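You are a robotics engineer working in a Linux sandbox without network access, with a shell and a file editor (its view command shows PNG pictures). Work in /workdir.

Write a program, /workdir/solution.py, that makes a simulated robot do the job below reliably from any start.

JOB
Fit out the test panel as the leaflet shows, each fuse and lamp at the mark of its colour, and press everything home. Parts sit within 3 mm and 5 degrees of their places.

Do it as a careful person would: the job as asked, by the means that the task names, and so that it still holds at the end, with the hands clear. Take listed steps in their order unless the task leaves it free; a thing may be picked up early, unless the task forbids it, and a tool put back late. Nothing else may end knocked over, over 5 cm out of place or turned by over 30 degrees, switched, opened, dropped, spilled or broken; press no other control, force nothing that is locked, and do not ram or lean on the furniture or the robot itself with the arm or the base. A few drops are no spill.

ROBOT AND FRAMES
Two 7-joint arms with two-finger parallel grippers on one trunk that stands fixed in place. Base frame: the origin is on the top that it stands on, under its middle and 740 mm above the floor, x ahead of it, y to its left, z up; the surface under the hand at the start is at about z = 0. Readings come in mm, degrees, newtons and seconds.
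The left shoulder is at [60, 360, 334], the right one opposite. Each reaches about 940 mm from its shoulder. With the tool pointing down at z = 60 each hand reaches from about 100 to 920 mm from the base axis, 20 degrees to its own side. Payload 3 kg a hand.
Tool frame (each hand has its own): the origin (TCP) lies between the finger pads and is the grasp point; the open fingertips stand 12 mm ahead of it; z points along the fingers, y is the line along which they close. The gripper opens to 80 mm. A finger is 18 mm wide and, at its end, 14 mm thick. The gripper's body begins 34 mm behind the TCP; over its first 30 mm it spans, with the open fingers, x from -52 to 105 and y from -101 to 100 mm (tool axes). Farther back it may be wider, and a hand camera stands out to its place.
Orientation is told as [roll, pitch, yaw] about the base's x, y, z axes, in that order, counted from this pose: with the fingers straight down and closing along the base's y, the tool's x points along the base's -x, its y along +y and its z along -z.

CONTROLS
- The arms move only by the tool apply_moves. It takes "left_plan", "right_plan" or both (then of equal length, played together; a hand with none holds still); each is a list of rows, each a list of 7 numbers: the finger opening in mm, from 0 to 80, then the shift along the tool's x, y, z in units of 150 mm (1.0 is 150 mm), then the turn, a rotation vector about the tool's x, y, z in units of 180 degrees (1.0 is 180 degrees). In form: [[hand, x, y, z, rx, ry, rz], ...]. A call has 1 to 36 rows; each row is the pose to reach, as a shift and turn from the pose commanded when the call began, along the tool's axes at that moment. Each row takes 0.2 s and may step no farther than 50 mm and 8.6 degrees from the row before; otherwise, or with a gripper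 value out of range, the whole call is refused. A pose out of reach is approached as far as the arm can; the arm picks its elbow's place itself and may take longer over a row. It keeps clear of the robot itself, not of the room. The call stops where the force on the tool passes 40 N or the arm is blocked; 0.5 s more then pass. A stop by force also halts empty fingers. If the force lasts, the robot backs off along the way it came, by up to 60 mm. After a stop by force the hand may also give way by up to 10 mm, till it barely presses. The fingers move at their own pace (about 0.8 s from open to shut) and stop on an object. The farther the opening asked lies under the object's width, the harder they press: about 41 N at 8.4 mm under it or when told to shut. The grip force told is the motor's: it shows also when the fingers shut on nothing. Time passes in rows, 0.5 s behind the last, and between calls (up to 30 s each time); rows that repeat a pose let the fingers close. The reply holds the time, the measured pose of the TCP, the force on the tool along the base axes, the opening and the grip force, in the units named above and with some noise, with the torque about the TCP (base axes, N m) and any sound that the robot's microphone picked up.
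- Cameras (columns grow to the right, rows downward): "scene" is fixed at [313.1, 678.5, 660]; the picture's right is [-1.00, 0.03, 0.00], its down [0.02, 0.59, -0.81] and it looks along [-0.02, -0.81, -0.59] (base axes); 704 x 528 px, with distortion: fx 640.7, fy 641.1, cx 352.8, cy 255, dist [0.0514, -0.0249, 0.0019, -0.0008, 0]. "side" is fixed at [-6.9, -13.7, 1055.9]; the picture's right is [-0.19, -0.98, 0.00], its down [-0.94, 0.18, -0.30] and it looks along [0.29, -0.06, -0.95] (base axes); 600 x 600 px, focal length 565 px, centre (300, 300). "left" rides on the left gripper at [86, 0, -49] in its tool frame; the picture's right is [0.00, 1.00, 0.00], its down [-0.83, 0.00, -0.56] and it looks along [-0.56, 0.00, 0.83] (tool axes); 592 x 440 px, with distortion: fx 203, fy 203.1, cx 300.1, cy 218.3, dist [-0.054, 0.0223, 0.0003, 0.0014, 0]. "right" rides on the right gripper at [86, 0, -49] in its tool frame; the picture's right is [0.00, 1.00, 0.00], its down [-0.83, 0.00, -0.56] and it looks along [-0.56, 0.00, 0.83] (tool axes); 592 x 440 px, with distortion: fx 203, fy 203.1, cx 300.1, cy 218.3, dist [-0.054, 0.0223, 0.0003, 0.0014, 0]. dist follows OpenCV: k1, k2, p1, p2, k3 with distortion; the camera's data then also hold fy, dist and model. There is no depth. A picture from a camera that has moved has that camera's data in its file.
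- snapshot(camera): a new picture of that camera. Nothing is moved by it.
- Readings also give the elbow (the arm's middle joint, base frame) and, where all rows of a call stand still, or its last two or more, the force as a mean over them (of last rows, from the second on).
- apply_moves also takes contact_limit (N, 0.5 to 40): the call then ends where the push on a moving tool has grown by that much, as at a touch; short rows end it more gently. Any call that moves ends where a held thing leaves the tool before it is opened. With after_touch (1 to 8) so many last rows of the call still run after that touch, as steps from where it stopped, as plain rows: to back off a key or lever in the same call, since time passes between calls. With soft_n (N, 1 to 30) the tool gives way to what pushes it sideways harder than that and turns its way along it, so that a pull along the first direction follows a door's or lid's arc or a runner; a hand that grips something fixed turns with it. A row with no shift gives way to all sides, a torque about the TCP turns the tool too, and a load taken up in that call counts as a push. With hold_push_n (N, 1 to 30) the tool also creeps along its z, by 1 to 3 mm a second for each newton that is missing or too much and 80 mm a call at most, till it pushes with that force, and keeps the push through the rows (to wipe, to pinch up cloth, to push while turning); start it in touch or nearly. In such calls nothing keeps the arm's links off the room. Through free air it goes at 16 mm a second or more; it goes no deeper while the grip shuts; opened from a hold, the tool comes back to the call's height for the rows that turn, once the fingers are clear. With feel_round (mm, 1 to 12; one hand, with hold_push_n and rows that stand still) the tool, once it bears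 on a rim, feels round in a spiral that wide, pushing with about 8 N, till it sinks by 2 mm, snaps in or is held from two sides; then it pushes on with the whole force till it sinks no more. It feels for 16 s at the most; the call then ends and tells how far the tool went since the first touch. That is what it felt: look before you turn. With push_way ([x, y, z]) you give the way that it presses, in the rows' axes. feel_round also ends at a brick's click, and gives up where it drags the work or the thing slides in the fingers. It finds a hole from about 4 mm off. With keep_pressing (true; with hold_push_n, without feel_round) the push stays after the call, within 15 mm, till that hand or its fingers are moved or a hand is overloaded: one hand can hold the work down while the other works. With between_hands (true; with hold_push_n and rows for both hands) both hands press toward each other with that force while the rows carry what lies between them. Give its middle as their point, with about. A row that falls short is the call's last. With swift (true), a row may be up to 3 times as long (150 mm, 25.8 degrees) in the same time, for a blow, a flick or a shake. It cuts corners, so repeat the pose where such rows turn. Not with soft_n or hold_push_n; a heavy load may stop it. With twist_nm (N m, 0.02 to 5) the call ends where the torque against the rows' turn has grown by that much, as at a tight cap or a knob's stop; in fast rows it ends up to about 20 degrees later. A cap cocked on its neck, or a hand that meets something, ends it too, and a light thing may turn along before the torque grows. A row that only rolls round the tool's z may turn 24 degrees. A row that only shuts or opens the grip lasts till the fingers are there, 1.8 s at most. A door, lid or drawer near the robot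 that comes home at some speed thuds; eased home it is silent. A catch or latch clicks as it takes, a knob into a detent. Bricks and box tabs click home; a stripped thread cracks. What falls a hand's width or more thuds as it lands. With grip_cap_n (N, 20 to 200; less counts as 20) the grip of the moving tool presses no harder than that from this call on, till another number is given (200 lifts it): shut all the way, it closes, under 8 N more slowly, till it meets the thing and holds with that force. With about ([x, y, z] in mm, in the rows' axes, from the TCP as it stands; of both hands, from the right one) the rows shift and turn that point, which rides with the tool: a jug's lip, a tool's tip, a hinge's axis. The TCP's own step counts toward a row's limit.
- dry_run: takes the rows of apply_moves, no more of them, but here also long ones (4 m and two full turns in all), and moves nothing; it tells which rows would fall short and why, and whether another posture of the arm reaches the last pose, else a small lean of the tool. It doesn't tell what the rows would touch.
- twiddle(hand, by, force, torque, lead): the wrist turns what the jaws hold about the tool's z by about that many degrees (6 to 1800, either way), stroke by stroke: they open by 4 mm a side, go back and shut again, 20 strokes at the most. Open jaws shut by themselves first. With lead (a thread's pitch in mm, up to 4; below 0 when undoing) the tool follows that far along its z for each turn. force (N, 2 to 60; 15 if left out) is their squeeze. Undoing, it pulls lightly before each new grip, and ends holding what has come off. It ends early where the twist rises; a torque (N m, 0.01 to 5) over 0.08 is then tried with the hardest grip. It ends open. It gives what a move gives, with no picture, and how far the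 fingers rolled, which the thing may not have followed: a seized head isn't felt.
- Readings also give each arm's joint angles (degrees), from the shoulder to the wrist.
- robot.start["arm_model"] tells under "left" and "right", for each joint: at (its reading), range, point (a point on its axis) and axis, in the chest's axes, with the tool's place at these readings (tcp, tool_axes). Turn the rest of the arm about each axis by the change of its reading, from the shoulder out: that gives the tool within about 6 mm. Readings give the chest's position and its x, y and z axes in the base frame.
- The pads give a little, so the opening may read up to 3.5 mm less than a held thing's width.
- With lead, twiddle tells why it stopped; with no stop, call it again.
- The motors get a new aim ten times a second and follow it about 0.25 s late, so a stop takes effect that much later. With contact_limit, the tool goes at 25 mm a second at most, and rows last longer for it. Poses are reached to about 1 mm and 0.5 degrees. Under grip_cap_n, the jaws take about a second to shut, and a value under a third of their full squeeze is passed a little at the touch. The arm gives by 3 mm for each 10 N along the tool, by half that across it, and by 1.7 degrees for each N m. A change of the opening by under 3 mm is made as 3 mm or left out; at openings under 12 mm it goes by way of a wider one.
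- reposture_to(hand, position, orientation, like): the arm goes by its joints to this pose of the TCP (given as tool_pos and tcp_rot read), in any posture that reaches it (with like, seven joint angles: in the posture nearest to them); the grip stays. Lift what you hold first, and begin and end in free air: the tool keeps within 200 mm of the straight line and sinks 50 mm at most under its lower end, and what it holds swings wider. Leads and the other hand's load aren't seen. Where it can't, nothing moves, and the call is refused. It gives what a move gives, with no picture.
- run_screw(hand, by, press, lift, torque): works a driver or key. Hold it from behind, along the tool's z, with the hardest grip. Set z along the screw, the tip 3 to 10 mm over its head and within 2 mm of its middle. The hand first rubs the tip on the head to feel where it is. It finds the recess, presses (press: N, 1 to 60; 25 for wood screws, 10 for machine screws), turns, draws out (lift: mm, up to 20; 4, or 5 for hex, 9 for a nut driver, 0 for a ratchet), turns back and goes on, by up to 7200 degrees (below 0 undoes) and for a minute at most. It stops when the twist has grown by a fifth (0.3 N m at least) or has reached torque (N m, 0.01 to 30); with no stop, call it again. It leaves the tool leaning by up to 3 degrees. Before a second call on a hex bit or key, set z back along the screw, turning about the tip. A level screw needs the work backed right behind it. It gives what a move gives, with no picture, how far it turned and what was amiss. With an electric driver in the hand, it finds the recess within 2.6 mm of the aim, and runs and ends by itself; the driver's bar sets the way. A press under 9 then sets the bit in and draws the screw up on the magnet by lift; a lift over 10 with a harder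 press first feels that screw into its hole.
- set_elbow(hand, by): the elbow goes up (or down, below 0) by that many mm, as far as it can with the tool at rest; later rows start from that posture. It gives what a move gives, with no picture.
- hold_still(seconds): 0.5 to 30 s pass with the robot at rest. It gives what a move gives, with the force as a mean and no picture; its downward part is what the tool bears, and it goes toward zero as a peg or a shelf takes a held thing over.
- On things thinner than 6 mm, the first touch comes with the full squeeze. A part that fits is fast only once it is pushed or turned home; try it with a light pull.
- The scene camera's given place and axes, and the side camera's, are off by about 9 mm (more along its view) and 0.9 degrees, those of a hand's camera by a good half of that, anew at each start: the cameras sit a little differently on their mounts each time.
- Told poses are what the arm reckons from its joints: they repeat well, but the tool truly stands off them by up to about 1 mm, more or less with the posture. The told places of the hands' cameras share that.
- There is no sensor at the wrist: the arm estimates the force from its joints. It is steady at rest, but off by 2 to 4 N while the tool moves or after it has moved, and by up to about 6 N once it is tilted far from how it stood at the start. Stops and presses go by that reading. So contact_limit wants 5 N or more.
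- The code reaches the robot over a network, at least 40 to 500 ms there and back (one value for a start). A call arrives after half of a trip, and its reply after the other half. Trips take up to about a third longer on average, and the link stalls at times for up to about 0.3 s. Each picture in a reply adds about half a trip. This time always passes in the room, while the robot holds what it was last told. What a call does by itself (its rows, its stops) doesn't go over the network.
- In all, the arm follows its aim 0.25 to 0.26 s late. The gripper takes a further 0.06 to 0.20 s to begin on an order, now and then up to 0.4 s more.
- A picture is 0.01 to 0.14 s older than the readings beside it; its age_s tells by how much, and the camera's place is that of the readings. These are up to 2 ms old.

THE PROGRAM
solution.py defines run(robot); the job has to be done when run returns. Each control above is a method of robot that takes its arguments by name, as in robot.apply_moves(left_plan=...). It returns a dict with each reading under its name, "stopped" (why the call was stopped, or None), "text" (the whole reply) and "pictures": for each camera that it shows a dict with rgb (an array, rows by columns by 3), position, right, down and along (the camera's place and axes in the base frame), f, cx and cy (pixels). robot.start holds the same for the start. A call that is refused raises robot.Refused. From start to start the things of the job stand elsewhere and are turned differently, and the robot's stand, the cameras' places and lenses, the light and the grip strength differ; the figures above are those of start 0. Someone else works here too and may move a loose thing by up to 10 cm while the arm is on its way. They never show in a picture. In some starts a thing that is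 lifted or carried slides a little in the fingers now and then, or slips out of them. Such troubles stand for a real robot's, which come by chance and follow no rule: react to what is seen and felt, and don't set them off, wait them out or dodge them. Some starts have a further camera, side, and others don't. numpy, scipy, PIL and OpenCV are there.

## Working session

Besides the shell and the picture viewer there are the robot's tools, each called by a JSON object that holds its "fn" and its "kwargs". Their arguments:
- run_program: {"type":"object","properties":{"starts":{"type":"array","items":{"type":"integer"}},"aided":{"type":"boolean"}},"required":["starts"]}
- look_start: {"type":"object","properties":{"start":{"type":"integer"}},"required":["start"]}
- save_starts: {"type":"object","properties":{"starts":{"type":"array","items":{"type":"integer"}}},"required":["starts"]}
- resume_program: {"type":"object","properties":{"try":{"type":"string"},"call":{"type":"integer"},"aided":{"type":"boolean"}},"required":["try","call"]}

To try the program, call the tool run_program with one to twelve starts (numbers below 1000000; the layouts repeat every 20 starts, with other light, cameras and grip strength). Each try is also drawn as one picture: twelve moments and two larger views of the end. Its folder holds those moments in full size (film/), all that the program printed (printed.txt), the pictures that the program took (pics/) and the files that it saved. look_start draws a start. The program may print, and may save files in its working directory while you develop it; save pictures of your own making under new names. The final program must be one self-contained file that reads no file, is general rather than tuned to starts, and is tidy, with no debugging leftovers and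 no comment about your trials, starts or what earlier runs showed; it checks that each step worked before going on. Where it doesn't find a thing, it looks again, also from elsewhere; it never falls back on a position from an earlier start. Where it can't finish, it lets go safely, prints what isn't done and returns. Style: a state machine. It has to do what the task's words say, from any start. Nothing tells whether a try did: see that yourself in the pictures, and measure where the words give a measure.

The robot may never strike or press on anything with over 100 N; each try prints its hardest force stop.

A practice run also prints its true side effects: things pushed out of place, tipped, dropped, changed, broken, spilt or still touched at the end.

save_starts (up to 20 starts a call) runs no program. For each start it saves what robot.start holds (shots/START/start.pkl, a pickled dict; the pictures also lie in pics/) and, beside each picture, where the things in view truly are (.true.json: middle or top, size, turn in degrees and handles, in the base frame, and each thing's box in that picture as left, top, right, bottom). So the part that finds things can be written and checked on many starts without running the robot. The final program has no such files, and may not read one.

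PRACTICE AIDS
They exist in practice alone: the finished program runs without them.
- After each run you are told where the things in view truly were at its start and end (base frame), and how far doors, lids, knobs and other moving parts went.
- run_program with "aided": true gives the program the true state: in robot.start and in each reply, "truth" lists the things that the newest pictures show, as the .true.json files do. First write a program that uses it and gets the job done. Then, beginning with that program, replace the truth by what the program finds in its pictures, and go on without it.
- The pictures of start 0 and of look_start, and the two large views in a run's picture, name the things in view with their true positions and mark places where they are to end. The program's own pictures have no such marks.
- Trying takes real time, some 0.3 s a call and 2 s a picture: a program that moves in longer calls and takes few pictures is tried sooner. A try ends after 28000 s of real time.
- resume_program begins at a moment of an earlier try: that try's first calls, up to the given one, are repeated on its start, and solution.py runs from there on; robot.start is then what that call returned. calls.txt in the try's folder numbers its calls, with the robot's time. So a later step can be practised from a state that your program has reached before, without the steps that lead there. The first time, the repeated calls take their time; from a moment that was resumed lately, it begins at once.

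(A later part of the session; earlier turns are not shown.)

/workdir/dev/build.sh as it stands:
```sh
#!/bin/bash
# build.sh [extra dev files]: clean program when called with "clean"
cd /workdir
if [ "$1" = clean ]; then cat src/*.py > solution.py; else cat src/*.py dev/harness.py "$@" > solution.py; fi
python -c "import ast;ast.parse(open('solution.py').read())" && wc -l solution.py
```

```bash
cd /workdir; dev/build.sh clean; sed -n 1,560p solution.py
```

```text
1737 solution.py
"""Fits out the test panel: fuses, covers, lamps, capacitors, knob and relays, in the leaflet's order.

Lengths are in mm, angles in degrees, forces in N. Poses are 4 x 4 matrices in the base frame.
"""
import heapq
from contextlib import suppress
from dataclasses import dataclass, field
from enum import Enum, auto
from functools import cached_property, lru_cache
from itertools import combinations, count, permutations, product

import cv2
import numpy as np
from scipy.optimize import least_squares
from scipy.spatial import ConvexHull
from scipy.spatial.transform import Rotation

inv, norm = np.linalg.inv, np.linalg.norm
DOWN = np.diag([-1.0, 1.0, -1.0, 1.0])


# ---------------------------------------------------------------- poses

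def frame(at=(0, 0, 0), yaw=0, pitch=0, roll=0):
    pose = np.eye(4)
    pose[:3, :3] = Rotation.from_euler('xyz', [roll, pitch, yaw], degrees=True).as_matrix()
    pose[:3, 3] = at
    return pose


def tool_frame(at, yaw=0, pitch=0, roll=0):
    """A pose of the tool; with all angles zero the fingers point straight down."""
    return frame(at, yaw, pitch, roll) @ DOWN


def tool_angles(pose):
    """Yaw, pitch and roll of a pose of the tool, or of a stack of poses."""
    m = np.moveaxis(pose @ DOWN, (-2, -1), (0, 1))
    return np.degrees([np.arctan2(m[1, 0], m[0, 0]), -np.arcsin(m[2, 0].clip(-1, 1)), np.arctan2(m[2, 1], m[2, 2])])


def tool_path(start, end, steps):
    """So many poses on the straight way to `end`; the hand turns by way of its front."""
    first, last = (np.r_[pose[:3, 3], tool_angles(pose)] for pose in (start, end))
    return [tool_frame(stop[:3], *stop[3:]) for stop in np.linspace(first, last, steps + 1)[1:]]


def shifted(pose, x=0, y=0, z=0):
    moved = pose.copy()
    moved[:3, 3] += (x, y, z)
    return moved


def nudged(pose, change, pivot):
    """The pose shifted by change[:3] and turned by the rotation vector change[3:], both in the pivot's frame."""
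    step = np.eye(4)
    step[:3, :3] = cv2.Rodrigues(np.radians(change[3:]))[0]
    step[:3, 3] = change[:3]
    return pivot @ step @ inv(pivot) @ pose


def placed(pose, points):
    return np.asarray(points, float) @ pose[:3, :3].T + pose[:3, 3]


def turn_between(a, b):
    return Rotation.from_matrix(a[:3, :3].T @ b[:3, :3]).as_rotvec(degrees=True)


def tilt_of(pose):
    return np.degrees(np.arccos(np.clip(pose[2, 2], -1, 1)))


def wrapped(angle, period=360):
    return (angle + period / 2) % period - period / 2


def heading(direction):
    return np.degrees(np.arctan2(direction[1], direction[0]))


# ---------------------------------------------------------------- shapes

class Solid:
    """A convex piece spanned by rings of points; `rims` are rings that show as edges inside its outline."""

    def __init__(self, rings, colour=None, rims=(), traced=True):
        self.rings, self.colour, self.rims, self.traced = np.array(rings, float), colour, rims, traced
        self.points = self.rings.reshape(-1, 3)
        self.middle = self.points.mean(0)
        self.radius = norm(self.points - self.middle, axis=1).max()
        flat = len(rings) == 1
        self.planes = None if flat else np.unique(ConvexHull(self.points).equations.round(4), axis=0)

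    def moved(self, pose):
        return Solid(placed(pose, self.rings), self.colour, self.rims, self.traced)


def lathe(x, y, profile, **looks):
    """An upright round solid from (height, radius) pairs; a single pair gives a flat disc."""
    a = np.linspace(0, 2 * np.pi, 28, endpoint=False)
    return Solid([np.c_[x + r * np.cos(a), y + r * np.sin(a), z + 0 * a] for z, r in profile], **looks)


def block(x, y, profile, corner=0.0, **looks):
    """An upright box from (height, length, width) triples, its corners cut off by `corner`."""
    sx, sy = np.repeat([1, -1, -1, 1], 2), np.repeat([1, 1, -1, -1], 2)
    cut = corner * np.array([0, 1, 1, 0, 0, 1, 1, 0])
    return Solid([np.c_[x + sx * (a / 2 - cut), y + sy * (b / 2 - corner + cut), z + 0 * cut]
                  for z, a, b in profile], **looks)


def drum(x, y, low, high, radius, **looks):
    return lathe(x, y, [(low, radius), (high, radius)], **looks)


def box(x, y, low, high, length, width, **looks):
    return block(x, y, [(low, length, width), (high, length, width)], **looks)


@dataclass(eq=False)
class Body:
    solids: list
    pose: np.ndarray
    level: bool = False     # it rests squarely on a floor of known height

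    @property
    def middle(self):
        return placed(self.pose, self.solids[0].middle)

    @property
    def points(self):
        return placed(self.pose, np.vstack([solid.points for solid in self.solids]))

    def contains(self, points, margin):
        local = placed(inv(self.pose), points)
        return np.any([(local @ solid.planes[:, :3].T + solid.planes[:, 3]).max(1) < margin
                       for solid in self.solids if solid.planes is not None], axis=0)


def hidden(points, eye, body, margin):
    """Which of the points are covered by the body, grown by the margin, as seen from the eye."""
    back = inv(body.pose)
    eye = placed(back, eye)
    sight = placed(back, points) - eye
    length = norm(sight, axis=1)
    sight /= length[:, None]
    covered = np.zeros(len(points), bool)
    for solid in body.solids:
        if solid.planes is None:
            continue
        centre = solid.middle - eye
        near = np.flatnonzero(centre @ centre - (sight @ centre) ** 2 < (solid.radius + 3) ** 2)
        if len(near):
            slope = sight[near] @ solid.planes[:, :3].T + 1e-12
            cross = (margin - solid.planes[:, :3] @ eye - solid.planes[:, 3]) / slope
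            enter = np.where(slope < 0, cross, -np.inf).max(1)
            leave = np.where(slope > 0, cross, np.inf).min(1)
            covered[near] |= (enter < leave) & (enter < length[near]) & (enter > 0)
    return covered


@lru_cache
def hand_solids(opening):
    """The fingers and the gripper's body in the tool frame."""
    solids = [box(0, 0, -90, -34, 42, 202), box(-36, 0, -100, -37, 32, 44), box(80, 0, -75, -34, 50, 50),
              box(0, 0, -290, -100, 110, 110, corner=30)]
    for side in (-1, 1):
        def section(z, inner, outer, width):
            return [(x * width / 2, side * (opening / 2 + y), z) for x in (-1, 1) for y in (inner, outer)]
        solids += [Solid([section(12, 0, 13.5, 18), section(-8, 0, 16, 18)]),
                   Solid([section(-6, 5, 16, 20), section(-34, 22, 36, 22)])]
    return solids


@lru_cache
def hand_points(opening):
    """Points all over the hand's surface, and the few of them that are its outermost corners."""
    points = []
    for solid in hand_solids(opening):
        corners = solid.points[ConvexHull(solid.points).simplices]
        for a, b, c in corners:
            u, v = np.meshgrid(*(np.linspace(0, 1, int(norm(side) / 5) + 2) for side in (b - a, c - a)))
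            inside = u + v < 1.001
            points.append(a + np.outer(u[inside], b - a) + np.outer(v[inside], c - a))
    points = np.vstack(points)
    corners = np.vstack([solid.points for solid in hand_solids(opening)])
    return (points[np.unique((points / 2.5).round(), axis=0, return_index=True)[1]],
            corners[ConvexHull(corners).vertices])


COLOURS = ('red', 'yellow', 'blue')
COLUMNS = (122, 64, 6)
MARK_X, FUSE_X, LAMP_X, CAN_X, RELAY_X = 20, -40, 58, 58, -62
ROWS = (-58, -122)
KNOB_AT = (-2, -90)
BOARD_TOP, PANEL_TOP = 12, 36
BOARD = box(45, 0, -PANEL_TOP, BOARD_TOP - PANEL_TOP, 310, 780)
PLATE = box(0, 0, BOARD_TOP - PANEL_TOP, -1.5, 189.5, 309.5, corner=1.5, traced=False)


@lru_cache
def fittings(marks):
    """The bare panel and what is on it, with marks of these colours. Its origin is the middle of the panel's top."""
    solids = [lathe(x, y, [(0.5, 3.5)]) for x, y in product((-87, 87), (-147, 147))]
    for y, colour in zip(COLUMNS, marks):
        solids += [block(MARK_X, y, [(0.4, 24.3, 24.3)], colour=colour),
                   box(FUSE_X, y, 0.5, 9.2, 65.8, 26.8, corner=1.5, colour='white'),
                   lathe(LAMP_X, y, [(13.5, 7.7)]), drum(LAMP_X, y, 0, 13.5, 13.3, traced=False)]
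        solids += [box(FUSE_X + x, y, 9, 25, 17, 21, colour='yellow', traced=False) for x in (-22, 22)]
    for y, outer, inner in zip(ROWS, (21.6, 17.1), (17.9, 13.3)):
        solids += [lathe(CAN_X, y, [(15.2, outer)]), lathe(CAN_X, y, [(15.2, inner)]),
                   drum(CAN_X, y, 0, 15.2, outer, traced=False),
                   box(RELAY_X, y, 0, 11.9, 37.9, 31.9, corner=1.5, colour='white')]
        solids += [lathe(RELAY_X + x, y + side, [(11.9, 2.2)]) for x, side in ((10, 0), (-8, 8), (-8, -8))]
    return solids + [PLATE, lathe(*KNOB_AT, [(5.2, 12)]), drum(*KNOB_AT, 0, 20, 4.5, traced=False)]


@dataclass(eq=False)
class Kind:
    """A kind of part. Its frame stands at its foot, z up; the first solid is the one it is known by."""
    name: str
    solids: list
    period: int             # it looks alike after a turn of so much about z; 0 if it is round
    widths: dict            # its width between the fingers, by the tool's turn against it
    grips: tuple            # heights of the grasp point over its foot, best first
    seated: float           # height of its foot over the panel when it is home
    entry: float            # how far above home it can first touch its socket
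    push: float
    clicks: bool = True
    offsets: tuple = (0,)   # where along its x it can be held
    holder: tuple = ()      # what it is laid out in, in its own frame
    raised: float = 0       # how far that holds its foot off the board
    fallen: tuple = ()      # (pitch, roll) in which it may lie after a fall
    axis: int = None        # which of its axes it is round about
    rolls: tuple = ()       # turns about its x after which its outline is much the same
    hollow: bool = False    # its foot is open, so a finger finds no hold there
    plain: float = 1        # how plainly it stands out against wood

    @property
    def stances(self):
        """The poses in which it can rest on a level floor, upright first."""
        poses = [frame(pitch=pitch, roll=roll) for pitch, roll in [(0, 0), *self.fallen]]
        return [shifted(pose, z=-Body(self.solids, pose).points[:, 2].min()) for pose in poses]

    def unspun(self, body):
        """The body with a standard turn about the axis that it is round about; that turn cannot be seen."""
        if self.axis is None:
            return body
        direction = body.pose[:3, self.axis]
        towards, slope = heading(direction), np.degrees(np.arcsin(direction[2].clip(-1, 1)))
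        pose = frame(body.middle, towards, 45 * self.axis - slope)
        if self.axis == 2 and abs(slope) > 45:
            pose = pose @ frame(yaw=-np.sign(slope) * towards)
        return Body(body.solids, pose @ frame(-self.solids[0].middle), body.level)

    def settled(self, body, ground):
        """The body in the nearest pose in which it rests squarely, in its holder or on a floor of that height."""
        body, choices = self.unspun(body), []
        for stance in self.stances + [frame((0, 0, self.raised))]:
            axis = 0 if abs(stance[2, 0]) < 0.5 else 2
            pose = frame((0, 0, ground), heading(body.pose[:3, axis]) - heading(stance[:3, axis])) @ stance
            shift = body.middle - placed(pose, self.solids[0].middle)
            choices.append((norm(turn_between(pose, body.pose)) + 2 * abs(shift[2]), shifted(pose, *shift[:2])))
        return Body(body.solids, min(choices, key=lambda choice: choice[0])[1], level=True)


ROUND = range(-180, 180, 15)


def fuse_kind(colour):
    caps = [lathe(0, 0, [(end * 15.5, 6.9), (end * 24.9, 6.9), (end * 25.6, 6)], rims=[0]) for end in (-1, 1)]
    solids = [solid.moved(frame((0, 0, 7), pitch=90)) for solid in [drum(0, 0, -15.5, 15.5, 6.7, colour=colour)] + caps]
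    cradle = [box(x, 0, -5, 7, 8, 22, traced=False) for x in (-20, 20)]
    return Kind(f'{colour} fuse', solids, 180, {0: 13, 180: 13, 90: 51, -90: 51}, (13,), 13, 12, 22,
                offsets=(0, -12, 12), holder=cradle, raised=5, axis=0)


def lamp_kind(colour):
    solids = [lathe(0, 0, [(14, 11.1), (27.7, 11.1), (33, 9.8), (37, 6.6), (38.4, 3)], colour=colour),
              drum(0, 0, 0, 14, 7)]
    return Kind(f'{colour} lamp', solids, 0, dict.fromkeys(ROUND, 21), (31, 27, 21), 1, 14, 20,
                holder=[box(0, 0, 0, 14, 30, 66, traced=False)], fallen=[(90, 0)], axis=2)


def can_kind(name, radius, height, side, top, plain):
    solids = [lathe(0, 0, [(0, radius), (height - 0.9, radius), (height, radius - 0.9)], colour=side),
              lathe(0, 0, [(height + 0.8, radius - 1.5)], colour=top),
              box(0, 0, height, height + 8, 6, 15, traced=False)]
    return Kind(name, solids, 0, dict.fromkeys(ROUND, 2 * radius), (height - 12, height - 7, height / 2),
                0, 16, 20, clicks=False, fallen=[(90, 0)], axis=2, plain=plain)


FUSES = {colour: fuse_kind(colour) for colour in COLOURS}
LAMPS = {colour: lamp_kind(colour) for colour in COLOURS}
BIG_CAN = can_kind('big capacitor', 17.4, 62.3, 'grey', 'brown', 0.7)
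SMALL_CAN = can_kind('small capacitor', 12.9, 50.3, 'black', 'maroon', 0.8)
COVER = Kind('fuse cover',
             [block(0, 0, [(0, 72.4, 34.4), (32, 72.4, 34.4), (33, 71.4, 32.4)], corner=1.5, colour='white'),
              block(0, 0, [(33, 37.2, 14.8), (41.5, 37.2, 14.8), (42.5, 35.2, 12.8)], corner=1, colour='white'),
              block(0, 0, [(0, 66.4, 28.4)])],
             180, {0: 34, 180: 34, 90: 72.6, -90: 72.6}, (32, 25, 18), 0, 29, 24,
             fallen=[(0, 90), (90, 0), (180, 0)], rolls=(90, 180, 270), hollow=True)
KNOB = Kind('knob', [lathe(0, 0, [(11.3, 14.1), (13, 16), (21.6, 16), (25.8, 12.2)], colour='red'),
                     drum(0, 0, 0.5, 11.3, 8.8, colour='red')],
            0, dict.fromkeys(ROUND, 31), (20, 25, 16, 12), 10, 11, 22,
            fallen=[(90, 0), (60, 0), (180, 0)], axis=2)
RELAY = Kind('relay',
             [block(0, 0, [(17.2, 33.4, 27.4), (52.3, 33.4, 27.4), (53.1, 31.8, 25.8)], corner=0.8, colour='orange'),
              block(-10.9, 0, [(54.1, 6, 14)], colour='white'), box(0, 0, 11.5, 17.2, 33.4, 27.6, colour='black'),
              box(1, 0, 0, 11, 22, 20, traced=False)],
             360, {0: 27, 180: 27, 90: 33, -90: 33}, (36, 43), 2, 11, 25,
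             holder=[box(0, 0, -1, 12, 44, 38, traced=False)], raised=1,
             fallen=[(90, 0), (-90, 0), (0, 90), (0, -90), (180, 0)])


# ---------------------------------------------------------------- pictures

def camera_frame(picture):
    pose = np.eye(4)
    axes = np.column_stack([picture['right'], picture['down'], picture['along']])
    pose[:3, :3] = Rotation.from_matrix(axes).as_matrix()
    pose[:3, 3] = picture['position']
    return pose


def sample(image, pixels):
    """Bilinear values of an image at a 2-D array of pixel positions."""
    return cv2.remap(image, pixels.astype(np.float32), None, cv2.INTER_LINEAR, borderMode=cv2.BORDER_REPLICATE)


def colour_map(rgb, white, colour):
    """How well each pixel matches a colour, from 0 to 1. Vivid colours go by their hue, which glare leaves alone."""
    def ramp(value, zero, one):
        return np.clip((value - zero) / (one - zero), 0, 1)

    balanced = np.moveaxis(rgb / white, -1, 0)
    red, green, blue = balanced
    hue = np.degrees(np.arctan2(np.sqrt(3) * (green - blue), 2 * red - green - blue))
    chroma = np.ptp(balanced, axis=0)
    saturation = chroma / (balanced.max(0) + 0.04)
    red, green, blue = np.log(balanced + 0.04)
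    redness, warmth, light = red - green, red - blue, green - np.median(green)
    dark = ramp(light, -0.1, -0.85) * ramp(redness, 0.65, 0.5)
    if colour == 'red':
        match = ramp(np.abs(hue), 16, 11) * np.maximum(ramp(saturation, 0.42, 0.55), ramp(chroma, 0.25, 0.4))
    elif colour == 'orange':
        match = ramp(np.abs(hue - 21), 11, 6) * np.maximum(ramp(saturation, 0.57, 0.7), ramp(chroma, 0.28, 0.4))
    elif colour == 'yellow':
        match = ramp(np.abs(hue - 56), 20, 14) * ramp(saturation, 0.33, 0.45)
    elif colour == 'blue':
        match = ramp(warmth, 0.05, -0.4)
    elif colour == 'white':
        match = ramp(warmth, 0.38, 0.2) * ramp(light, -0.9, -0.3)
    elif colour == 'brown':
        glossy = ramp(green - blue, 0.14, 0.06) * ramp(redness, 0.03, 0.08) * ramp(light, 0.15, -0.05)
        match = np.maximum(dark, glossy)
    elif colour == 'maroon':
        match = dark * ramp(redness, 0.2, 0.34)
    elif colour == 'black':
        match = 0.6 * (dark + ramp(np.abs(warmth), 0.45, 0.2) * ramp(light, 0.1, -0.5))
    else:
        match = ramp(np.abs(warmth), 0.45, 0.12)
    return match.astype(np.float32)


@dataclass
class Camera:
    """What is known of a hand camera: its told seat on the tool, the error of that, and its colour cast."""
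    seat: np.ndarray
    error: np.ndarray
    white: np.ndarray


class View:
    """A picture of a hand camera."""

    def __init__(self, picture, camera, opening):
        self.camera = camera
        self.rgb = cv2.GaussianBlur(picture['rgb'].astype(np.float32), (0, 0), 0.6)
        self.size = np.array(self.rgb.shape[1::-1])
        self.focal = np.array([picture['f'], picture.get('fy', picture['f'])])
        self.centre = np.array([picture['cx'], picture['cy']])
        self.dist = np.array(picture.get('dist', np.zeros(5)), float)
        self.told = camera_frame(picture)
        self.tool = self.told @ inv(camera.seat)
        self.hand = Body(hand_solids(round(opening)), self.tool)
        self.maps = {}

    @property
    def pose(self):
        return self.told @ self.camera.error

    def lens(self, points):
        """Pixels of points given in the camera's own frame."""
        x, y = np.moveaxis(points[..., :2] / np.maximum(points[..., 2:], 1), -1, 0).clip(-2.5, 2.5)
        k1, k2, p1, p2, k3 = self.dist
        r = x * x + y * y
        bend = 1 + r * (k1 + r * (k2 + r * k3))
        return np.stack([x * bend + 2 * p1 * x * y + p2 * (r + 2 * x * x),
                         y * bend + p1 * (r + 2 * y * y) + 2 * p2 * x * y], -1) * self.focal + self.centre

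    def project(self, points):
        return self.lens(placed(inv(self.pose), points))

    def ground(self, pixels, height):
        """Where the lines of sight through the pixels meet a level plane."""
        flat = (np.reshape(pixels, (-1, 1, 2)) - self.centre) / self.focal
        flat = cv2.undistortPoints(flat, np.eye(3), self.dist).reshape(-1, 2)
        rays = np.c_[flat, np.ones(len(flat))] @ self.pose[:3, :3].T
        eye = self.pose[:3, 3]
        return eye + rays * ((height - eye[2]) / np.minimum(rays[:, 2:], -0.05))

    def shows(self, points, others=()):
        """Which of the points lie in the picture, covered neither by the hand nor by the other bodies."""
        pixels = self.project(points)
        seen = ((pixels > 6) & (pixels < self.size - 6)).all(1)
        for body, margin in [(self.hand, 1.5)] + [(other, 0.7) for other in others]:
            seen &= ~hidden(points, self.pose[:3, 3], body, margin)
        return seen

    @cached_property
    def free(self):
        """A map that is 1 where the hand is not in the way."""
        columns, rows = np.meshgrid(*(np.arange(1.5, n, 4) for n in self.size))
        points = self.ground(np.stack([columns, rows], -1), self.pose[2, 3] - 300)
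        free = ~hidden(points, self.pose[:3, 3], self.hand, 2).reshape(rows.shape)
        return cv2.resize(free.astype(np.float32), tuple(self.size))

    def likeness(self, colour, known=()):
        """A map, from 0 to 1, of how well each pixel matches a colour, leaving out known things of that colour."""
        if colour not in self.maps:
            self.maps[colour] = colour_map(self.rgb, self.camera.white, colour) * self.free
        match = self.maps[colour].copy()
        for body in known:
            for solid in body.solids:
                seen = placed(inv(self.pose) @ body.pose, solid.points)
                if (solid.colour == colour or {solid.colour, colour} == {'white', 'grey'}) and seen[:, 2].min() > 20:
                    cv2.fillConvexPoly(match, cv2.convexHull(self.lens(seen).round().astype(np.int32)), 0)
        return match


@dataclass
class Outline:
    """Points on a body's visible edges, in its own frame, with their outward normals in the picture."""
    points: np.ndarray
    normals: np.ndarray
    solid: np.ndarray

    def only(self, keep):
        return Outline(self.points[keep], self.normals[keep], self.solid[keep])


def outline(view, body, others=(), gap=2.5):
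    to_camera = inv(view.pose) @ body.pose
    starts, ends, owner = [], [], []
    for index, solid in enumerate(body.solids):
        if not solid.traced:
            continue
        seen = placed(to_camera, solid.points)
        flat = (seen[:, :2] / np.maximum(seen[:, 2:], 1)).astype(np.float32)
        size = solid.rings.shape[1]
        loops = [cv2.convexHull(flat, returnPoints=False).ravel()]
        for rim in solid.rims:
            first = rim % len(solid.rings) * size
            ring = np.arange(first, first + size)
            loops.append(ring if cv2.contourArea(flat[ring], True) > 0 else ring[::-1])
        for a, b in sorted({pair for loop in loops for pair in zip(loop, np.roll(loop, -1))}):
            starts.append(solid.points[a])
            ends.append(solid.points[b])
            owner.append(index)
    starts, steps = np.array(starts), np.array(ends) - starts
    lengths = norm(view.lens(placed(to_camera, starts + steps)) - view.lens(placed(to_camera, starts)), axis=1)
    lengths = lengths.clip(1e-6, 600)
    marks = np.arange(gap / 2, lengths.sum(), gap)
    edge = np.searchsorted(np.cumsum(lengths), marks).clip(0, len(lengths) - 1)
    points = starts[edge] + steps[edge] * (1 - (np.cumsum(lengths)[edge] - marks) / lengths[edge])[:, None]
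    along = view.lens(placed(to_camera, points + 0.01 * steps[edge])) - view.lens(placed(to_camera, points))
    normals = along[:, ::-1] * (1, -1) / (norm(along, axis=1, keepdims=True) + 1e-12)
    world = placed(body.pose, points)
    keep = view.shows(world, others) & ~hidden(world, view.pose[:3, 3], body, -0.25)
    return Outline(points, normals, np.array(owner)[edge]).only(keep)


def find_edges(view, pixels, normals, reach):
    """The offset along each normal to the nearest clear edge, and a weight from 0 to 1 for its contrast."""
    offsets = np.arange(-reach - 1.25, reach + 1.26, 0.25)
    profile = sample(view.rgb, pixels[:, None] + normals[:, None] * offsets[:, None])
    profile *= 6 / np.sqrt(profile.mean((1, 2), keepdims=True) + 20)
    slope = cv2.GaussianBlur(norm(profile[:, 6:] - profile[:, :-6], axis=2), (9, 1), 1.5)
    offsets = offsets[3:-3]
    left, peak, right = slope[:, :-2], slope[:, 1:-1], slope[:, 2:]
    merit = peak * ((peak >= left) & (peak >= right)) * np.exp(-0.5 * (offsets[1:-1] / reach) ** 2)
    rows, best = np.arange(len(pixels)), merit.argmax(1)
    left, peak, right = left[rows, best], peak[rows, best], right[rows, best]
    fine = 0.125 * np.clip((left - right) / (left - 2 * peak + right - 1e-9), -1, 1)
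    return offsets[best + 1] + fine, np.clip((peak - 2) / 10, 0, 1) * (merit[rows, best] > 0)


def fit_edges(traces, to_camera, spread, reaches):
    """Parameters, near zero within `spread`, that lay outlines on the edges in their pictures.

    `traces` pairs views with outlines; to_camera(parameters, view) carries an outline into a camera's frame.
    Also returns the share of the outline that ends up on an edge.
    """
    traces = [(view, line) for view, line in traces if len(line.points)]
    spread = np.array(spread, float)
    values = np.zeros(len(spread))
    total = sum(len(line.points) for _, line in traces)
    if total < 12:
        return values, 0.0
    noise = 0.3 * np.sqrt(total / (25 * len(traces)) + 1)

    def pixels(scaled):
        return [view.lens(placed(to_camera(scaled * spread, view), line.points)) for view, line in traces]

    normals = np.vstack([line.normals for _, line in traces])
    for reach in reaches:
        now = pixels(values)
        found = [find_edges(view, at, line.normals, reach) for (view, line), at in zip(traces, now)]
        offset, weight = np.hstack(found)
        goal = (np.vstack(now) * normals).sum(1) + offset

        def misses(scaled):
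            return (np.vstack(pixels(scaled)) * normals).sum(1) - goal

        def residuals(scaled):
            miss, soft = misses(scaled), reach / 4
            return np.r_[np.sign(miss) * soft * np.sqrt(np.log1p((miss / soft) ** 2)) * weight / noise, scaled]

        values = least_squares(residuals, values, max_nfev=6, x_scale='jac').x
    return values * spread, float(np.mean(np.minimum(2 * weight, 1) * (np.abs(misses(values)) < 0.7)))


def fit_pose(views, body, spread, others=(), reaches=(3, 2, 1.5), pivot=None, within=np.inf):
    """The body with its pose refined against the pictures, and the share of its outline that they bear out.

    `spread` tells how far it may be off: shifts along and turns about the axes of the pivot (by default the base
    axes at its middle). Only edges `within` that distance of the pivot count.
    """
    pivot = frame(body.middle) if pivot is None else pivot
    traces = []
    for view in views:
        line = outline(view, body, others)
        traces.append((view, line.only(norm(placed(body.pose, line.points) - pivot[:3, 3], axis=1) < within)))
    backs = {view: inv(view.pose) for view in views}
    change, support = fit_edges(traces, lambda x, view: backs[view] @ nudged(body.pose, x, pivot), spread, reaches)
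    return Body(body.solids, nudged(body.pose, change, pivot)), support


# ---------------------------------------------------------------- finding things

class Contrast:
    """Scores a pose of a part by how much better its colours fit just inside its outline than just outside."""

    def __init__(self, solids, views, known):
        self.views = views
        self.colours = np.array([solid.colour or '' for solid in solids])
        self.maps = {(view, colour): view.likeness(colour, known)
                     for view in views for colour in set(self.colours) - {''}}
```

```bash
cd /workdir; sed -n 560,1066p solution.py
```

```text
                     for view in views for colour in set(self.colours) - {''}}

    def nearest(self, point):
        ranges = {view: norm(view.pose[:3, 3] - point) for view in self.views if view.shows(point[None])[0]}
        return [view for view in sorted(ranges, key=ranges.get)[:3] if ranges[view] < 1.5 * min(ranges.values())]

    def __call__(self, body, views, others=(), shifts=np.zeros((1, 3)), depth=2.5):
        """A score for each shift of the body. Stretches in front of known things of its colour tell nothing."""
        total, untold, length = *np.zeros((2, len(shifts))), 3
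        for view in views:
            line = outline(view, body, others, gap=3)
            for index in np.unique(line.solid[self.colours[line.solid] != '']):
                piece = line.only(line.solid == index)
                pixels = view.project(placed(body.pose, piece.points) + shifts[:, None])
                colour, out = self.colours[index], depth * piece.normals
                coloured = sample(view.maps[colour], pixels - out).sum(1)
                if index == 0 or colour != self.colours[0]:
                    inside, outside = (sample(self.maps[view, colour], pixels + way).sum(1) for way in (-out, out))
                    total += inside - outside
                    untold += coloured - inside
                    length += len(piece.points)
                else:
                    total += coloured - len(piece.points)
        return total / np.maximum(length - untold, 0.6 * length)

    def score(self, body, views, others=()):
        """How well the pictures bear a pose out, by colours and by edges; details count for it or against it."""
        merit, length = 0, 3
        for view in views:
            line = outline(view, body, others)
            if len(line.points):
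                offset, weight = find_edges(view, view.project(placed(body.pose, line.points)), line.normals, 1.5)
                detail = line.solid > 0
                merit += (np.minimum(2 * weight, 1) * (np.abs(offset) < 0.7) - 0.3 * detail).sum()
                length += max((~detail).sum(), 0.7 * len(detail))
        return float(self(body, views, others)[0] + merit / length) / 2


def ranked(entries):
    """The entries by their first item, a score, with the best first."""
    return sorted(entries, key=lambda entry: -entry[0])


def sighting(kind, body, views, others, slack, floor=None):
    """(score, body): a part fitted to the pictures from a pose that is right within about `slack`.

    Its height and tilt stay as they are, unless there are several pictures and floor(points) tells the height of
    the floor: then it is taken to rest squarely on that, or to lean on something if that fits clearly better.
    """
    contrast = Contrast(kind.solids, views, others)

    def fitted(start, loose):
        spin = 4 if kind.period or 20 < tilt_of(start.pose) < 160 else 0.01
        spread, found = (slack, slack, *((slack, 4, 4) if loose else (0.01,) * 3), spin), start
        for reaches in ((4, 3), (2, 1.5)):
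            found, _ = fit_pose(views, found, spread, others, reaches)
        found.level = start.level and not loose
        return contrast.score(found, views, others) / kind.plain, found

    if not floor or len(views) < 2:
        shifts = np.array(list(product(range(-6, 7), range(-6, 7), [0])))
        centred = shifted(body.pose, *shifts[contrast(body, views, others, shifts).argmax()])
        score, elsewhere = fitted(Body(kind.solids, centred, body.level), loose=False)
        return max(fitted(body, loose=False), (score - 0.05, elsewhere), key=lambda entry: entry[0])
    score, leaning = fitted(body, loose=True)
    sunk = (floor(leaning.points) - leaning.points[:, 2]).max() > 4
    return max(fitted(kind.settled(leaning, floor(leaning.middle)), loose=False),
               (score - 0.06 - 0.15 * sunk, kind.unspun(leaning)), key=lambda entry: entry[0])


def right_way_round(can, views):
    """A lying capacitor, turned end for end if need be: just beyond its top the terminals show as fine stripes."""
    height = can.solids[0].points[:, 2].max()

    def stripes(pose, view):
        axis = placed(pose, [(0, 0, height + z) for z in range(3, 7)])
        sight = (view.pose[:3, 3] - axis[0]) / norm(view.pose[:3, 3] - axis[0])
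        across = np.cross(pose[:3, 2], sight)
        points = axis[:, None] + np.outer(np.arange(-9, 9.1, 0.5), across / norm(across))
        profile = sample(view.rgb, view.project(points)).mean(0)
        ripple = np.abs(profile[4:-4] - (profile[8:] + profile[:-8]) / 2).mean() / profile.mean()
        return min(ripple - 0.055, 0.04) * (pose[:3, 2] @ sight > -0.2 and view.shows(axis).all())

    poses = (can.pose, can.pose @ frame((0, 0, height), pitch=180))
    return Body(can.solids, max(poses, key=lambda pose: sum(stripes(pose, view) for view in views)), can.level)


def likely_spots(contrast, spots, blur):
    """Of a grid of points, those where the part's colour stands out; what lies beyond its far edge is left out."""
    match, seen = np.zeros((2, *spots.shape[:2]), np.float32)
    for view in contrast.views:
        pixels = view.project(spots)
        weight = sample(view.free, pixels) * ((pixels > 0) & (pixels < view.size)).all(-1)
        eye = view.pose[:3, 3]
        rays = spots - eye
        weight *= eye[0] + rays[..., 0] * (BOARD_TOP - eye[2]) / rays[..., 2] < spots[..., 0].max()
        weight *= (200 / norm(rays, axis=-1)) ** 3
        match += weight * sample(contrast.maps[view, contrast.colours[0]], pixels)
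        seen += weight
    match /= seen + 0.02
    merit = cv2.GaussianBlur(match, (0, 0), blur) - cv2.GaussianBlur(match, (0, 0), 5 * blur)
    found = []
    while len(found) < 24 and merit.max() > 0.1:
        best = spots[np.unravel_index(merit.argmax(), merit.shape)]
        found.append(best)
        merit[np.abs(spots - best)[..., :2].max(-1) < 16] = 0
    return found


def find_part(kind, views, stances, area, floor, known, hunches=()):
    """Sightings (score, body) of a part of this kind, best first.

    `stances` are the poses in which it may rest on a level floor, floor(points) gives that floor's height, and
    `area` is the lowest and highest (x, y) to search; `hunches` are further poses to try. If nothing fits well,
    leaning poses are tried.
    """
    contrast = Contrast(kind.solids, views, known)
    step = 3
    grid = np.stack(np.meshgrid(*(np.arange(low, high, step) for low, high in zip(*area)), 0.0), -1)[:, :, 0]
    grid[..., 2] = floor(grid)
    around = np.arange(-12, 12.1, 3)
    shifts = np.array(list(product(around, around, (0, 8, 16))))

    def best_of(poses, most):
        """Sightings from the poses that fit best once they are shifted a little."""
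        rough, tried = [], []
        for pose in poses:
            body = Body(kind.solids, pose)
            scores = contrast(body, contrast.nearest(body.middle), shifts=shifts)
            rough.append((scores.max(), Body(kind.solids, shifted(pose, *shifts[scores.argmax()]))))
        rough = ranked(rough)
        for score, body in rough:
            alike = any(norm(body.middle - other.middle) < 14 and norm(turn_between(body.pose, other.pose)) < 50
                        for other in tried)
            if score > 0.5 * rough[0][0] and len(tried) < most and not alike:
                tried.append(body)
        return [sighting(kind, body, contrast.nearest(body.middle), known, 4, floor) for body in tried]

    def poses_in(stance):
        middle = placed(stance, kind.solids[0].middle)
        yaws = range(0, (kind.period or 1) if abs(stance[2, 2]) > 0.99 else 360, 15)
        spots = likely_spots(contrast, grid + (0, 0, middle[2]), kind.solids[0].radius / 5 / step)
        return [frame(spot, yaw) @ shifted(stance, *-middle) for spot, yaw in product(spots, yaws)]

    upright, *fallen = map(poses_in, stances)
    groups = [upright, sum(fallen, [])] + [[pose] for pose in hunches]
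    sightings = ranked(entry for poses in groups for entry in best_of(poses, 12))
    if sightings and sightings[0][0] < 0.75:
        leans = list(product((-40, -20, 0, 20, 40), repeat=2))
        sightings = ranked(sightings + best_of([nudged(body.pose, np.array([0, 0, 0, *lean, 0.0]), frame(body.middle))
                                                for (_, body), lean in product(sightings[:4], leans)], 4))
    for (_, body), roll in product(sightings[:1], kind.rolls if fallen else ()):
        middle = kind.solids[0].middle
        twin = Body(kind.solids, body.pose @ frame(middle, roll=roll) @ frame(-middle))
        sightings.append(sighting(kind, twin, contrast.nearest(twin.middle), known, 4, floor))
    return ranked(sightings)


def marks_in(view):
    """For each colour, the pixels at the middles of the patches that could be a mark of the panel."""
    found = {}
    for colour in COLOURS:
        _, _, stats, middles = cv2.connectedComponentsWithStats((view.likeness(colour) > 0.5).astype(np.uint8))
        found[colour] = []
        for size, middle in zip(stats[1:, cv2.CC_STAT_AREA], middles[1:]):
            here, right, below = view.ground(middle + [(0, 0), (1, 0), (0, 1)], PANEL_TOP)
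            if 300 < size * norm(np.cross(right - here, below - here)) < 1000:
                found[colour].append(here)
    return found


def panel_guesses(view):
    """(mark colours, pose) that the panel could have, from any two colour patches at about the right distance."""
    found, eye = marks_in(view), view.pose[:3, 3]
    for marks, (one, other) in product(permutations(COLOURS), combinations(range(3), 2)):
        for first, second in product(found[marks[one]], found[marks[other]]):
            scale = norm(first - second) / (COLUMNS[one] - COLUMNS[other])
            if abs(scale - 1) < 0.2:
                pose = frame(eye + (first - eye) / scale, heading(first - second) - 90)
                pose = pose @ frame((-MARK_X, -COLUMNS[one], 0))
                if view.shows(placed(pose, [(MARK_X, y, 0) for y in COLUMNS])).all():
                    yield marks, pose


def find_panel(views, fitted=()):
    """(panel, mark colours), or None if it is not seen. `fitted` are the parts that are on it, in its own frame."""
    best, best_support = None, 0.55
    for view in views:
        for marks, pose in panel_guesses(view):
            panel, pivot = Body(fittings(marks), pose), pose @ frame((MARK_X, COLUMNS[1], 0))
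            for reaches, within in (((4, 3), 80), ((4, 3), 140), ((3, 2, 1.5), np.inf)):
                parts = [Body(part.solids, panel.pose @ part.pose) for part in fitted]
                panel, support = fit_pose([view], panel, (8, 8, 8, 1, 1, 2), parts, reaches, pivot, within)
                if support < 0.4:
                    break
            if support > best_support:
                best, best_support = (panel, marks), support
    return best


def calibrate(camera, views, panel):
    """Finds the error of a camera's seat, and its white, from pictures of the panel from different sides.

    Returns the panel as this camera places it, and how well the pictures agree with that.
    """
    spread = np.array([5, 5, 8, 1, 1, 1, 8, 8, 1, 0.1, 0.1, 2])
    corners = np.array(list(product((-60, 60), (-120, 120), (0,))))

    def to_camera(x, view):
        return inv(view.told @ nudged(camera.error, x[:6], camera.error)) @ nudged(panel.pose, x[6:], panel.pose)

    def adopt(x):
        camera.error = nudged(camera.error, x[:6], camera.error)
        return Body(panel.solids, nudged(panel.pose, x[6:], panel.pose))

    seen = {view: view.project(placed(found[0].pose, corners)) for view in views
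            if (found := find_panel([view])) and norm((found[0].pose - panel.pose)[:2, 3]) < 35}
    if len(seen) < 2:
        return panel, 0.0

    def misses(x):
        return np.hstack([(view.lens(placed(to_camera(x, view), corners)) - seen[view]).ravel() for view in seen]
                         + [x / spread])

    panel = adopt(least_squares(misses, 0 * spread, loss='soft_l1').x)
    change, support = fit_edges([(view, outline(view, panel, gap=4)) for view in views], to_camera, spread,
                                (3, 2, 1.5, 1.5))
    panel = adopt(change)
    porcelain = placed(panel.pose, [(FUSE_X, y, 9) for y in COLUMNS])
    whites = [sample(view.rgb, view.project(porcelain)[None])[0][view.shows(porcelain)] for view in views]
    camera.white = np.median(np.vstack(whites + [camera.white]), axis=0)
    return panel, support


# ---------------------------------------------------------------- moving

class Relief:
    """The heights of known things, as a map with one cell a millimetre."""
    CORNER, SIZE = np.array([-100, -900]), np.array([1000, 1800])

    def __init__(self, bodies):
        self.maps = {0: np.zeros(self.SIZE, np.float32)}
        pieces = [placed(body.pose, solid.points) for body in bodies for solid in body.solids]
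        for points in sorted(pieces, key=lambda points: points[:, 2].max()):
            cells = (points[:, :2] - self.CORNER).round().astype(np.int32)
            cv2.fillConvexPoly(self.maps[0], cv2.convexHull(cells[:, ::-1].copy()), float(points[:, 2].max()))

    def under(self, points, margin=0):
        """The greatest height within the margin of each point."""
        if margin not in self.maps:
            self.maps[margin] = cv2.dilate(self.maps[0], np.ones((2 * margin + 1,) * 2, np.uint8))
        cells = (points[..., :2] - self.CORNER).round().astype(int).clip(0, self.SIZE - 1)
        return self.maps[margin][cells[..., 0], cells[..., 1]]

    def gap(self, points, margin):
        return (points[..., 2] - self.under(points, margin)).min(-1)


class Stuck(Exception):
    """An arm cannot get out of the way."""


class Arm:
    """One arm. `pose` is where its tool reads, `aim` where it is commanded to be."""

    def __init__(self, robot, side):
        self.robot, self.side = robot, side
        self.sign = 1 if side == 'left' else -1
        self.shoulder = np.array([60, 360 * self.sign])
        self.rest = self.lookout(370, 420 * self.sign)
        self.easy = None        # its joint angles when it first came to rest
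        self.clicks = 0
        self.read(robot.start)
        self.aim, self.asked = self.pose, min(self.opening, 80)
        picture = robot.start['pictures'][side]
        self.camera = Camera(inv(self.pose) @ camera_frame(picture), np.eye(4), np.ones(3))

    def read(self, reply):
        self.pose = tool_frame(reply[f'{self.side}_tool_pos'], *reply[f'{self.side}_tcp_rot'][::-1])
        self.opening = reply[f'{self.side}_opening']
        self.joints = np.array(reply[f'{self.side}_joint angles'])
        self.stopped = bool(reply['stopped'])
        self.clicks += any(line.startswith('heard') and 'snap' in line for line in reply['text'].splitlines())

    def rows(self, poses):
        back = inv(self.aim)
        rows = [[self.asked, *(back @ pose)[:3, 3] / 150, *turn_between(self.aim, pose) / 180] for pose in poses]
        return {f'{self.side}_plan': np.array(rows, float).tolist()}

    def play(self, poses, **options):
        """Plays rows. Small misses are mostly noise, so they move the reckoned aim only in part."""
        self.read(self.robot.apply_moves(**self.rows(poses), **options))
        last = poses[-1]
        miss = np.r_[(inv(last) @ self.pose)[:3, 3], turn_between(last, self.pose)]
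        self.aim = self.pose if self.stopped or np.abs(miss).max() > 1 else nudged(last, 0.3 * miss, last)

    def move(self, target, step=40, **options):
        """Goes straight to a pose; tells whether it got there."""
        turn = np.abs(tool_angles(target) - tool_angles(self.aim)).sum()
        path = tool_path(self.aim, target, int(max(norm((target - self.aim)[:3, 3]) / step, turn / 7.5)) + 1)
        leg = path[:22]
        self.play([*leg, leg[-1]], **options)
        if self.stopped or norm((leg[-1] - self.pose)[:3, 3]) > 6 or norm(turn_between(self.pose, leg[-1])) > 3:
            return False
        return len(leg) == len(path) or self.move(target, step, **options)

    def feel(self, target, step=5, limit=8):
        """As move, but it stops at a touch."""
        return self.move(target, step, contact_limit=limit)

    def rise(self, height):
        return self.move(shifted(self.aim, z=height), step=15)

    def set_fingers(self, opening):
        self.asked = min(opening, 80)
        self.play([self.aim] * 3)

    def push_down(self, force, rows, **options):
        self.play([self.aim] * rows, hold_push_n=force, push_way=(-self.aim[2, :3]).tolist(), **options)

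    def ease(self):
        """Takes most of the push off the tool."""
        self.push_down(5, 6, soft_n=3)

    def is_at(self, pose):
        return norm((self.pose - pose)[:3, 3]) < 10 and norm(turn_between(self.pose, pose)) < 5

    def unwind(self):
        """Rises, and goes to rest by its joints, into the posture that it first had there."""
        outward = self.aim[:2, 3] - self.shoulder
        if not self.rise(max(0, self.rest[2, 3] - self.aim[2, 3])):
            self.move(shifted(self.aim, *50 * outward / norm(outward), self.rest[2, 3] - self.aim[2, 3]))
        posture = {} if self.easy is None else {'like': self.easy.tolist()}
        with suppress(self.robot.Refused):
            self.read(self.robot.reposture_to(hand=self.side, position=self.rest[:3, 3].tolist(),
                                              orientation=tool_angles(self.rest)[::-1].tolist(), **posture))
            self.aim = self.pose

    def reaches(self, stops):
        """Whether the arm could go through these poses in turn."""
        path = [pose for start, end in zip([self.aim, *stops], stops) for pose in tool_path(start, end, 3)]
        try:
            return 'every row is in reach' in self.robot.dry_run(**self.rows(path))['text']
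        except self.robot.Refused:
            return False

    def look(self):
        return View(self.robot.snapshot(camera=self.side)['pictures'][self.side], self.camera, self.opening)

    def lookout(self, x, y, z=240):
        return tool_frame((x, y, z), pitch=25)

    def strain(self, tools):
        """How awkward poses of the tool are for this arm; infinite if too far turned or too near the other arm."""
        yaw, pitch, roll = tool_angles(tools)
        wrist = tools[..., :2, 3] - 300 * tools[..., :2, 2]
        reach, across = norm(wrist - self.shoulder, axis=-1), -self.sign * tools[..., 1, 3]
        cost = np.abs(reach - reach.clip(330, 620)) + 3 * np.maximum(315 - reach, 0) + np.maximum(across - 125, 0)
        cost += 0.5 * np.abs(pitch - 15) + 0.2 * np.abs(yaw) + np.abs(roll)
        clear = np.maximum(across, -self.sign * wrist[..., 1]) < 200
        return np.where(clear & (np.abs(yaw) < 155) & (np.abs(pitch - 15) < 60) & (np.abs(roll) < 25), cost, np.inf)


# ---------------------------------------------------------------- planning

SPARE_AT_PLACE = 8      # how much wider than the part the fingers open to let go
LAST_RESORT = 1000      # the cost of a poor grip or a narrow margin, good enough for a detour only


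@dataclass
class Route:
    """How a part is to be moved: by which arm, held how, and to which pose."""
    arm: Arm
    grip: np.ndarray        # the tool in the part's frame
    width: float
    opening: float          # of the fingers on their way down
    goal: np.ndarray


def hand_at(tool, opening):
    return placed(tool, hand_points(round(min(opening, 80)))[0])


def crowding(tool, opening, relief):
    """A cost for the hand being close to things; infinite where it would touch them."""
    points = hand_at(tool, opening)
    return next((cost for margin, room, cost in ((6, 4, 0), (3, 2.5, 12), (2, 1, 40), (1, 0.5, LAST_RESORT))
                 if relief.gap(points, margin) > room), np.inf)


def corners_clear(tools, width, relief):
    """A quick first test of many poses of the hand."""
    corners = hand_points(round(width))[1]
    return np.hstack([relief.gap(corners @ some[:, :3, :3].swapaxes(1, 2) + some[:, None, :3, 3], 1) > 0.5
                      for some in np.array_split(tools, len(tools) // 4000 + 1)])


@lru_cache
def grips_of(kind):
    """Ways to hold a part, by its sides or by its ends: arrays of costs, tool poses in its frame, and widths."""
    holds = [(15 * rank + 4 * abs(x) + 60 * (width > 50), tool_frame((x, 0, height), turn), width)
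             for (turn, width), (rank, height), x in product(kind.widths.items(), enumerate(kind.grips), kind.offsets)]
    heights = Body(kind.solids, np.eye(4)).points[:, 2]
    length = np.ptp(heights)
    if not kind.hollow:
        holds += [(60, frame((0, 0, heights.min() + length / 2), roll=roll), length) for roll in (-90, 90)]
    leans = [(1.5 * back ** 2 + LAST_RESORT * bool(back > 6 or aside), frame(pitch=pitch) @ frame((aside, 0, -back)))
             for pitch, back, aside in product(range(-180, 180, 5), (0, 3, 6, 9), (0, -6, 6))]
    (costs, holds, widths), (extras, leans) = (map(np.array, zip(*entries)) for entries in (holds, leans))
    return (costs[:, None] + extras).ravel(), (holds[:, None] @ leans).reshape(-1, 4, 4), widths.repeat(len(leans))


class Planner:
    """Finds the handiest way to move a part.

    `stages` are lists of goals, as (cost, pose). The first is the part's home; a goal of a later stage is a detour
    and counts only if a way leads on from it to the stage before. reaches(arm, poses) tries a path without moving.
    The search is best-first: each step yields (cost, next step), so slow checks are made only on leading routes.
    """
    MOST_EFFORT = 40000

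    def __init__(self, kind, stages, relief, arms, reaches):
        self.kind, self.relief, self.arms, self.reaches = kind, relief, arms, reaches
        self.stages = [tuple(map(np.array, zip(*goals))) for goals in stages]
        self.costs, self.grips, self.widths = grips_of(kind)
        self.known_costs, self.in_reach, self.way_on = {}, {}, {}
        self.effort = 0

    def route(self, body, stage, failed=()):
        """The best route to a stage, or None. Picks like the `failed` ones, given as (arm, tool), come last."""
        order = count()
        queue = [(0, next(order), self.picks(body, stage, failed))]
        while queue and self.effort < self.MOST_EFFORT:
            self.effort += 1
            step = heapq.heappop(queue)[2]
            if isinstance(step, Route):
                return step
            for cost, onward in step:
                if cost < (np.inf if stage else LAST_RESORT):
                    heapq.heappush(queue, (cost, next(order), onward))
        return None

    def place_costs(self, stage, arm, grip):
        if (stage, arm, grip) not in self.known_costs:
            extras, goals = self.stages[stage]
            self.known_costs[stage, arm, grip] = extras + arm.strain(goals @ self.grips[grip])
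        return self.known_costs[stage, arm, grip]

    def picks(self, body, stage, failed):
        tools = body.pose @ self.grips
        clear = corners_clear(tools, self.widths.min(), self.relief)
        for rank, arm in enumerate(self.arms):
            costs = self.costs + arm.strain(tools) + 10 * rank
            for tool in (tool for other, tool in failed if other is arm):
                costs += 80 * ((tools[:, :3, :3] * tool[:3, :3]).sum((1, 2)) > 2.93)
            grips = np.flatnonzero(clear & (costs < np.inf))
            grips = grips[costs[grips].argsort()]
            yield 0, self.in_turn(costs, body, stage, arm, grips)

    def in_turn(self, costs, body, stage, arm, grips):
        for grip in grips[:1]:
            yield (costs[grip] + self.place_costs(stage, arm, grip).min(),
                   self.places(costs[grip], body, stage, arm, grip))
            yield costs[grip], self.in_turn(costs, body, stage, arm, grips[1:])

    def places(self, cost, body, stage, arm, grip):
        pick, width, goals = body.pose @ self.grips[grip], self.widths[grip], self.stages[stage][1]
        costs = self.place_costs(stage, arm, grip)
        fitting = np.flatnonzero(costs < np.inf)
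        fitting = fitting[corners_clear(goals[fitting] @ self.grips[grip], width, self.relief)]
        if len(fitting):
            extra, opening = min((crowding(pick, width + spare, self.relief) + extra, min(width + spare, 80))
                                 for spare, extra in ((14, 0), (7, 35), (5, LAST_RESORT)))
            if extra < np.inf and not body.contains(hand_at(pick, opening), 1.5).any():
                for goal in fitting:
                    total, route = cost + extra + costs[goal], Route(arm, self.grips[grip], width, opening, goals[goal])
                    yield total, self.room(total, route, pick, stage)

    def room(self, cost, route, pick, stage):
        cost += crowding(route.goal @ route.grip, route.width + SPARE_AT_PLACE, self.relief)
        yield cost, self.way(cost, route, pick, stage)

    def way(self, cost, route, pick, stage):
        place = route.goal @ route.grip
        if (self.can_go(route.arm, pick) and self.can_go(route.arm, place) and self.can_go(route.arm, pick, place)
                and (stage == 0 or self.leads_on(stage, route.goal))):
            yield cost, route

    def can_go(self, arm, *tools):
        """Whether the arm can dip to these poses in turn; poses much alike get the same answer."""
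        key = (arm, *np.hstack([np.r_[tool[:3, 3] / 20, tool_angles(tool) / 5] for tool in tools]).round())
        if key not in self.in_reach:
            self.effort += 40
            path = [shifted(tool, z=z) for tool in tools for z in (80, 0, 80)]
            self.in_reach[key] = self.reaches(arm, path[:-1])
        return self.in_reach[key]

    def leads_on(self, stage, goal):
        body = Body(self.kind.solids, goal)
        body = self.kind.settled(body, self.relief.under(body.middle))
        key = (stage, *body.pose.round(2).ravel())
        if key not in self.way_on:
            self.effort += 200
            self.way_on[key] = self.route(body, stage - 1)
        return self.way_on[key] is not None
```

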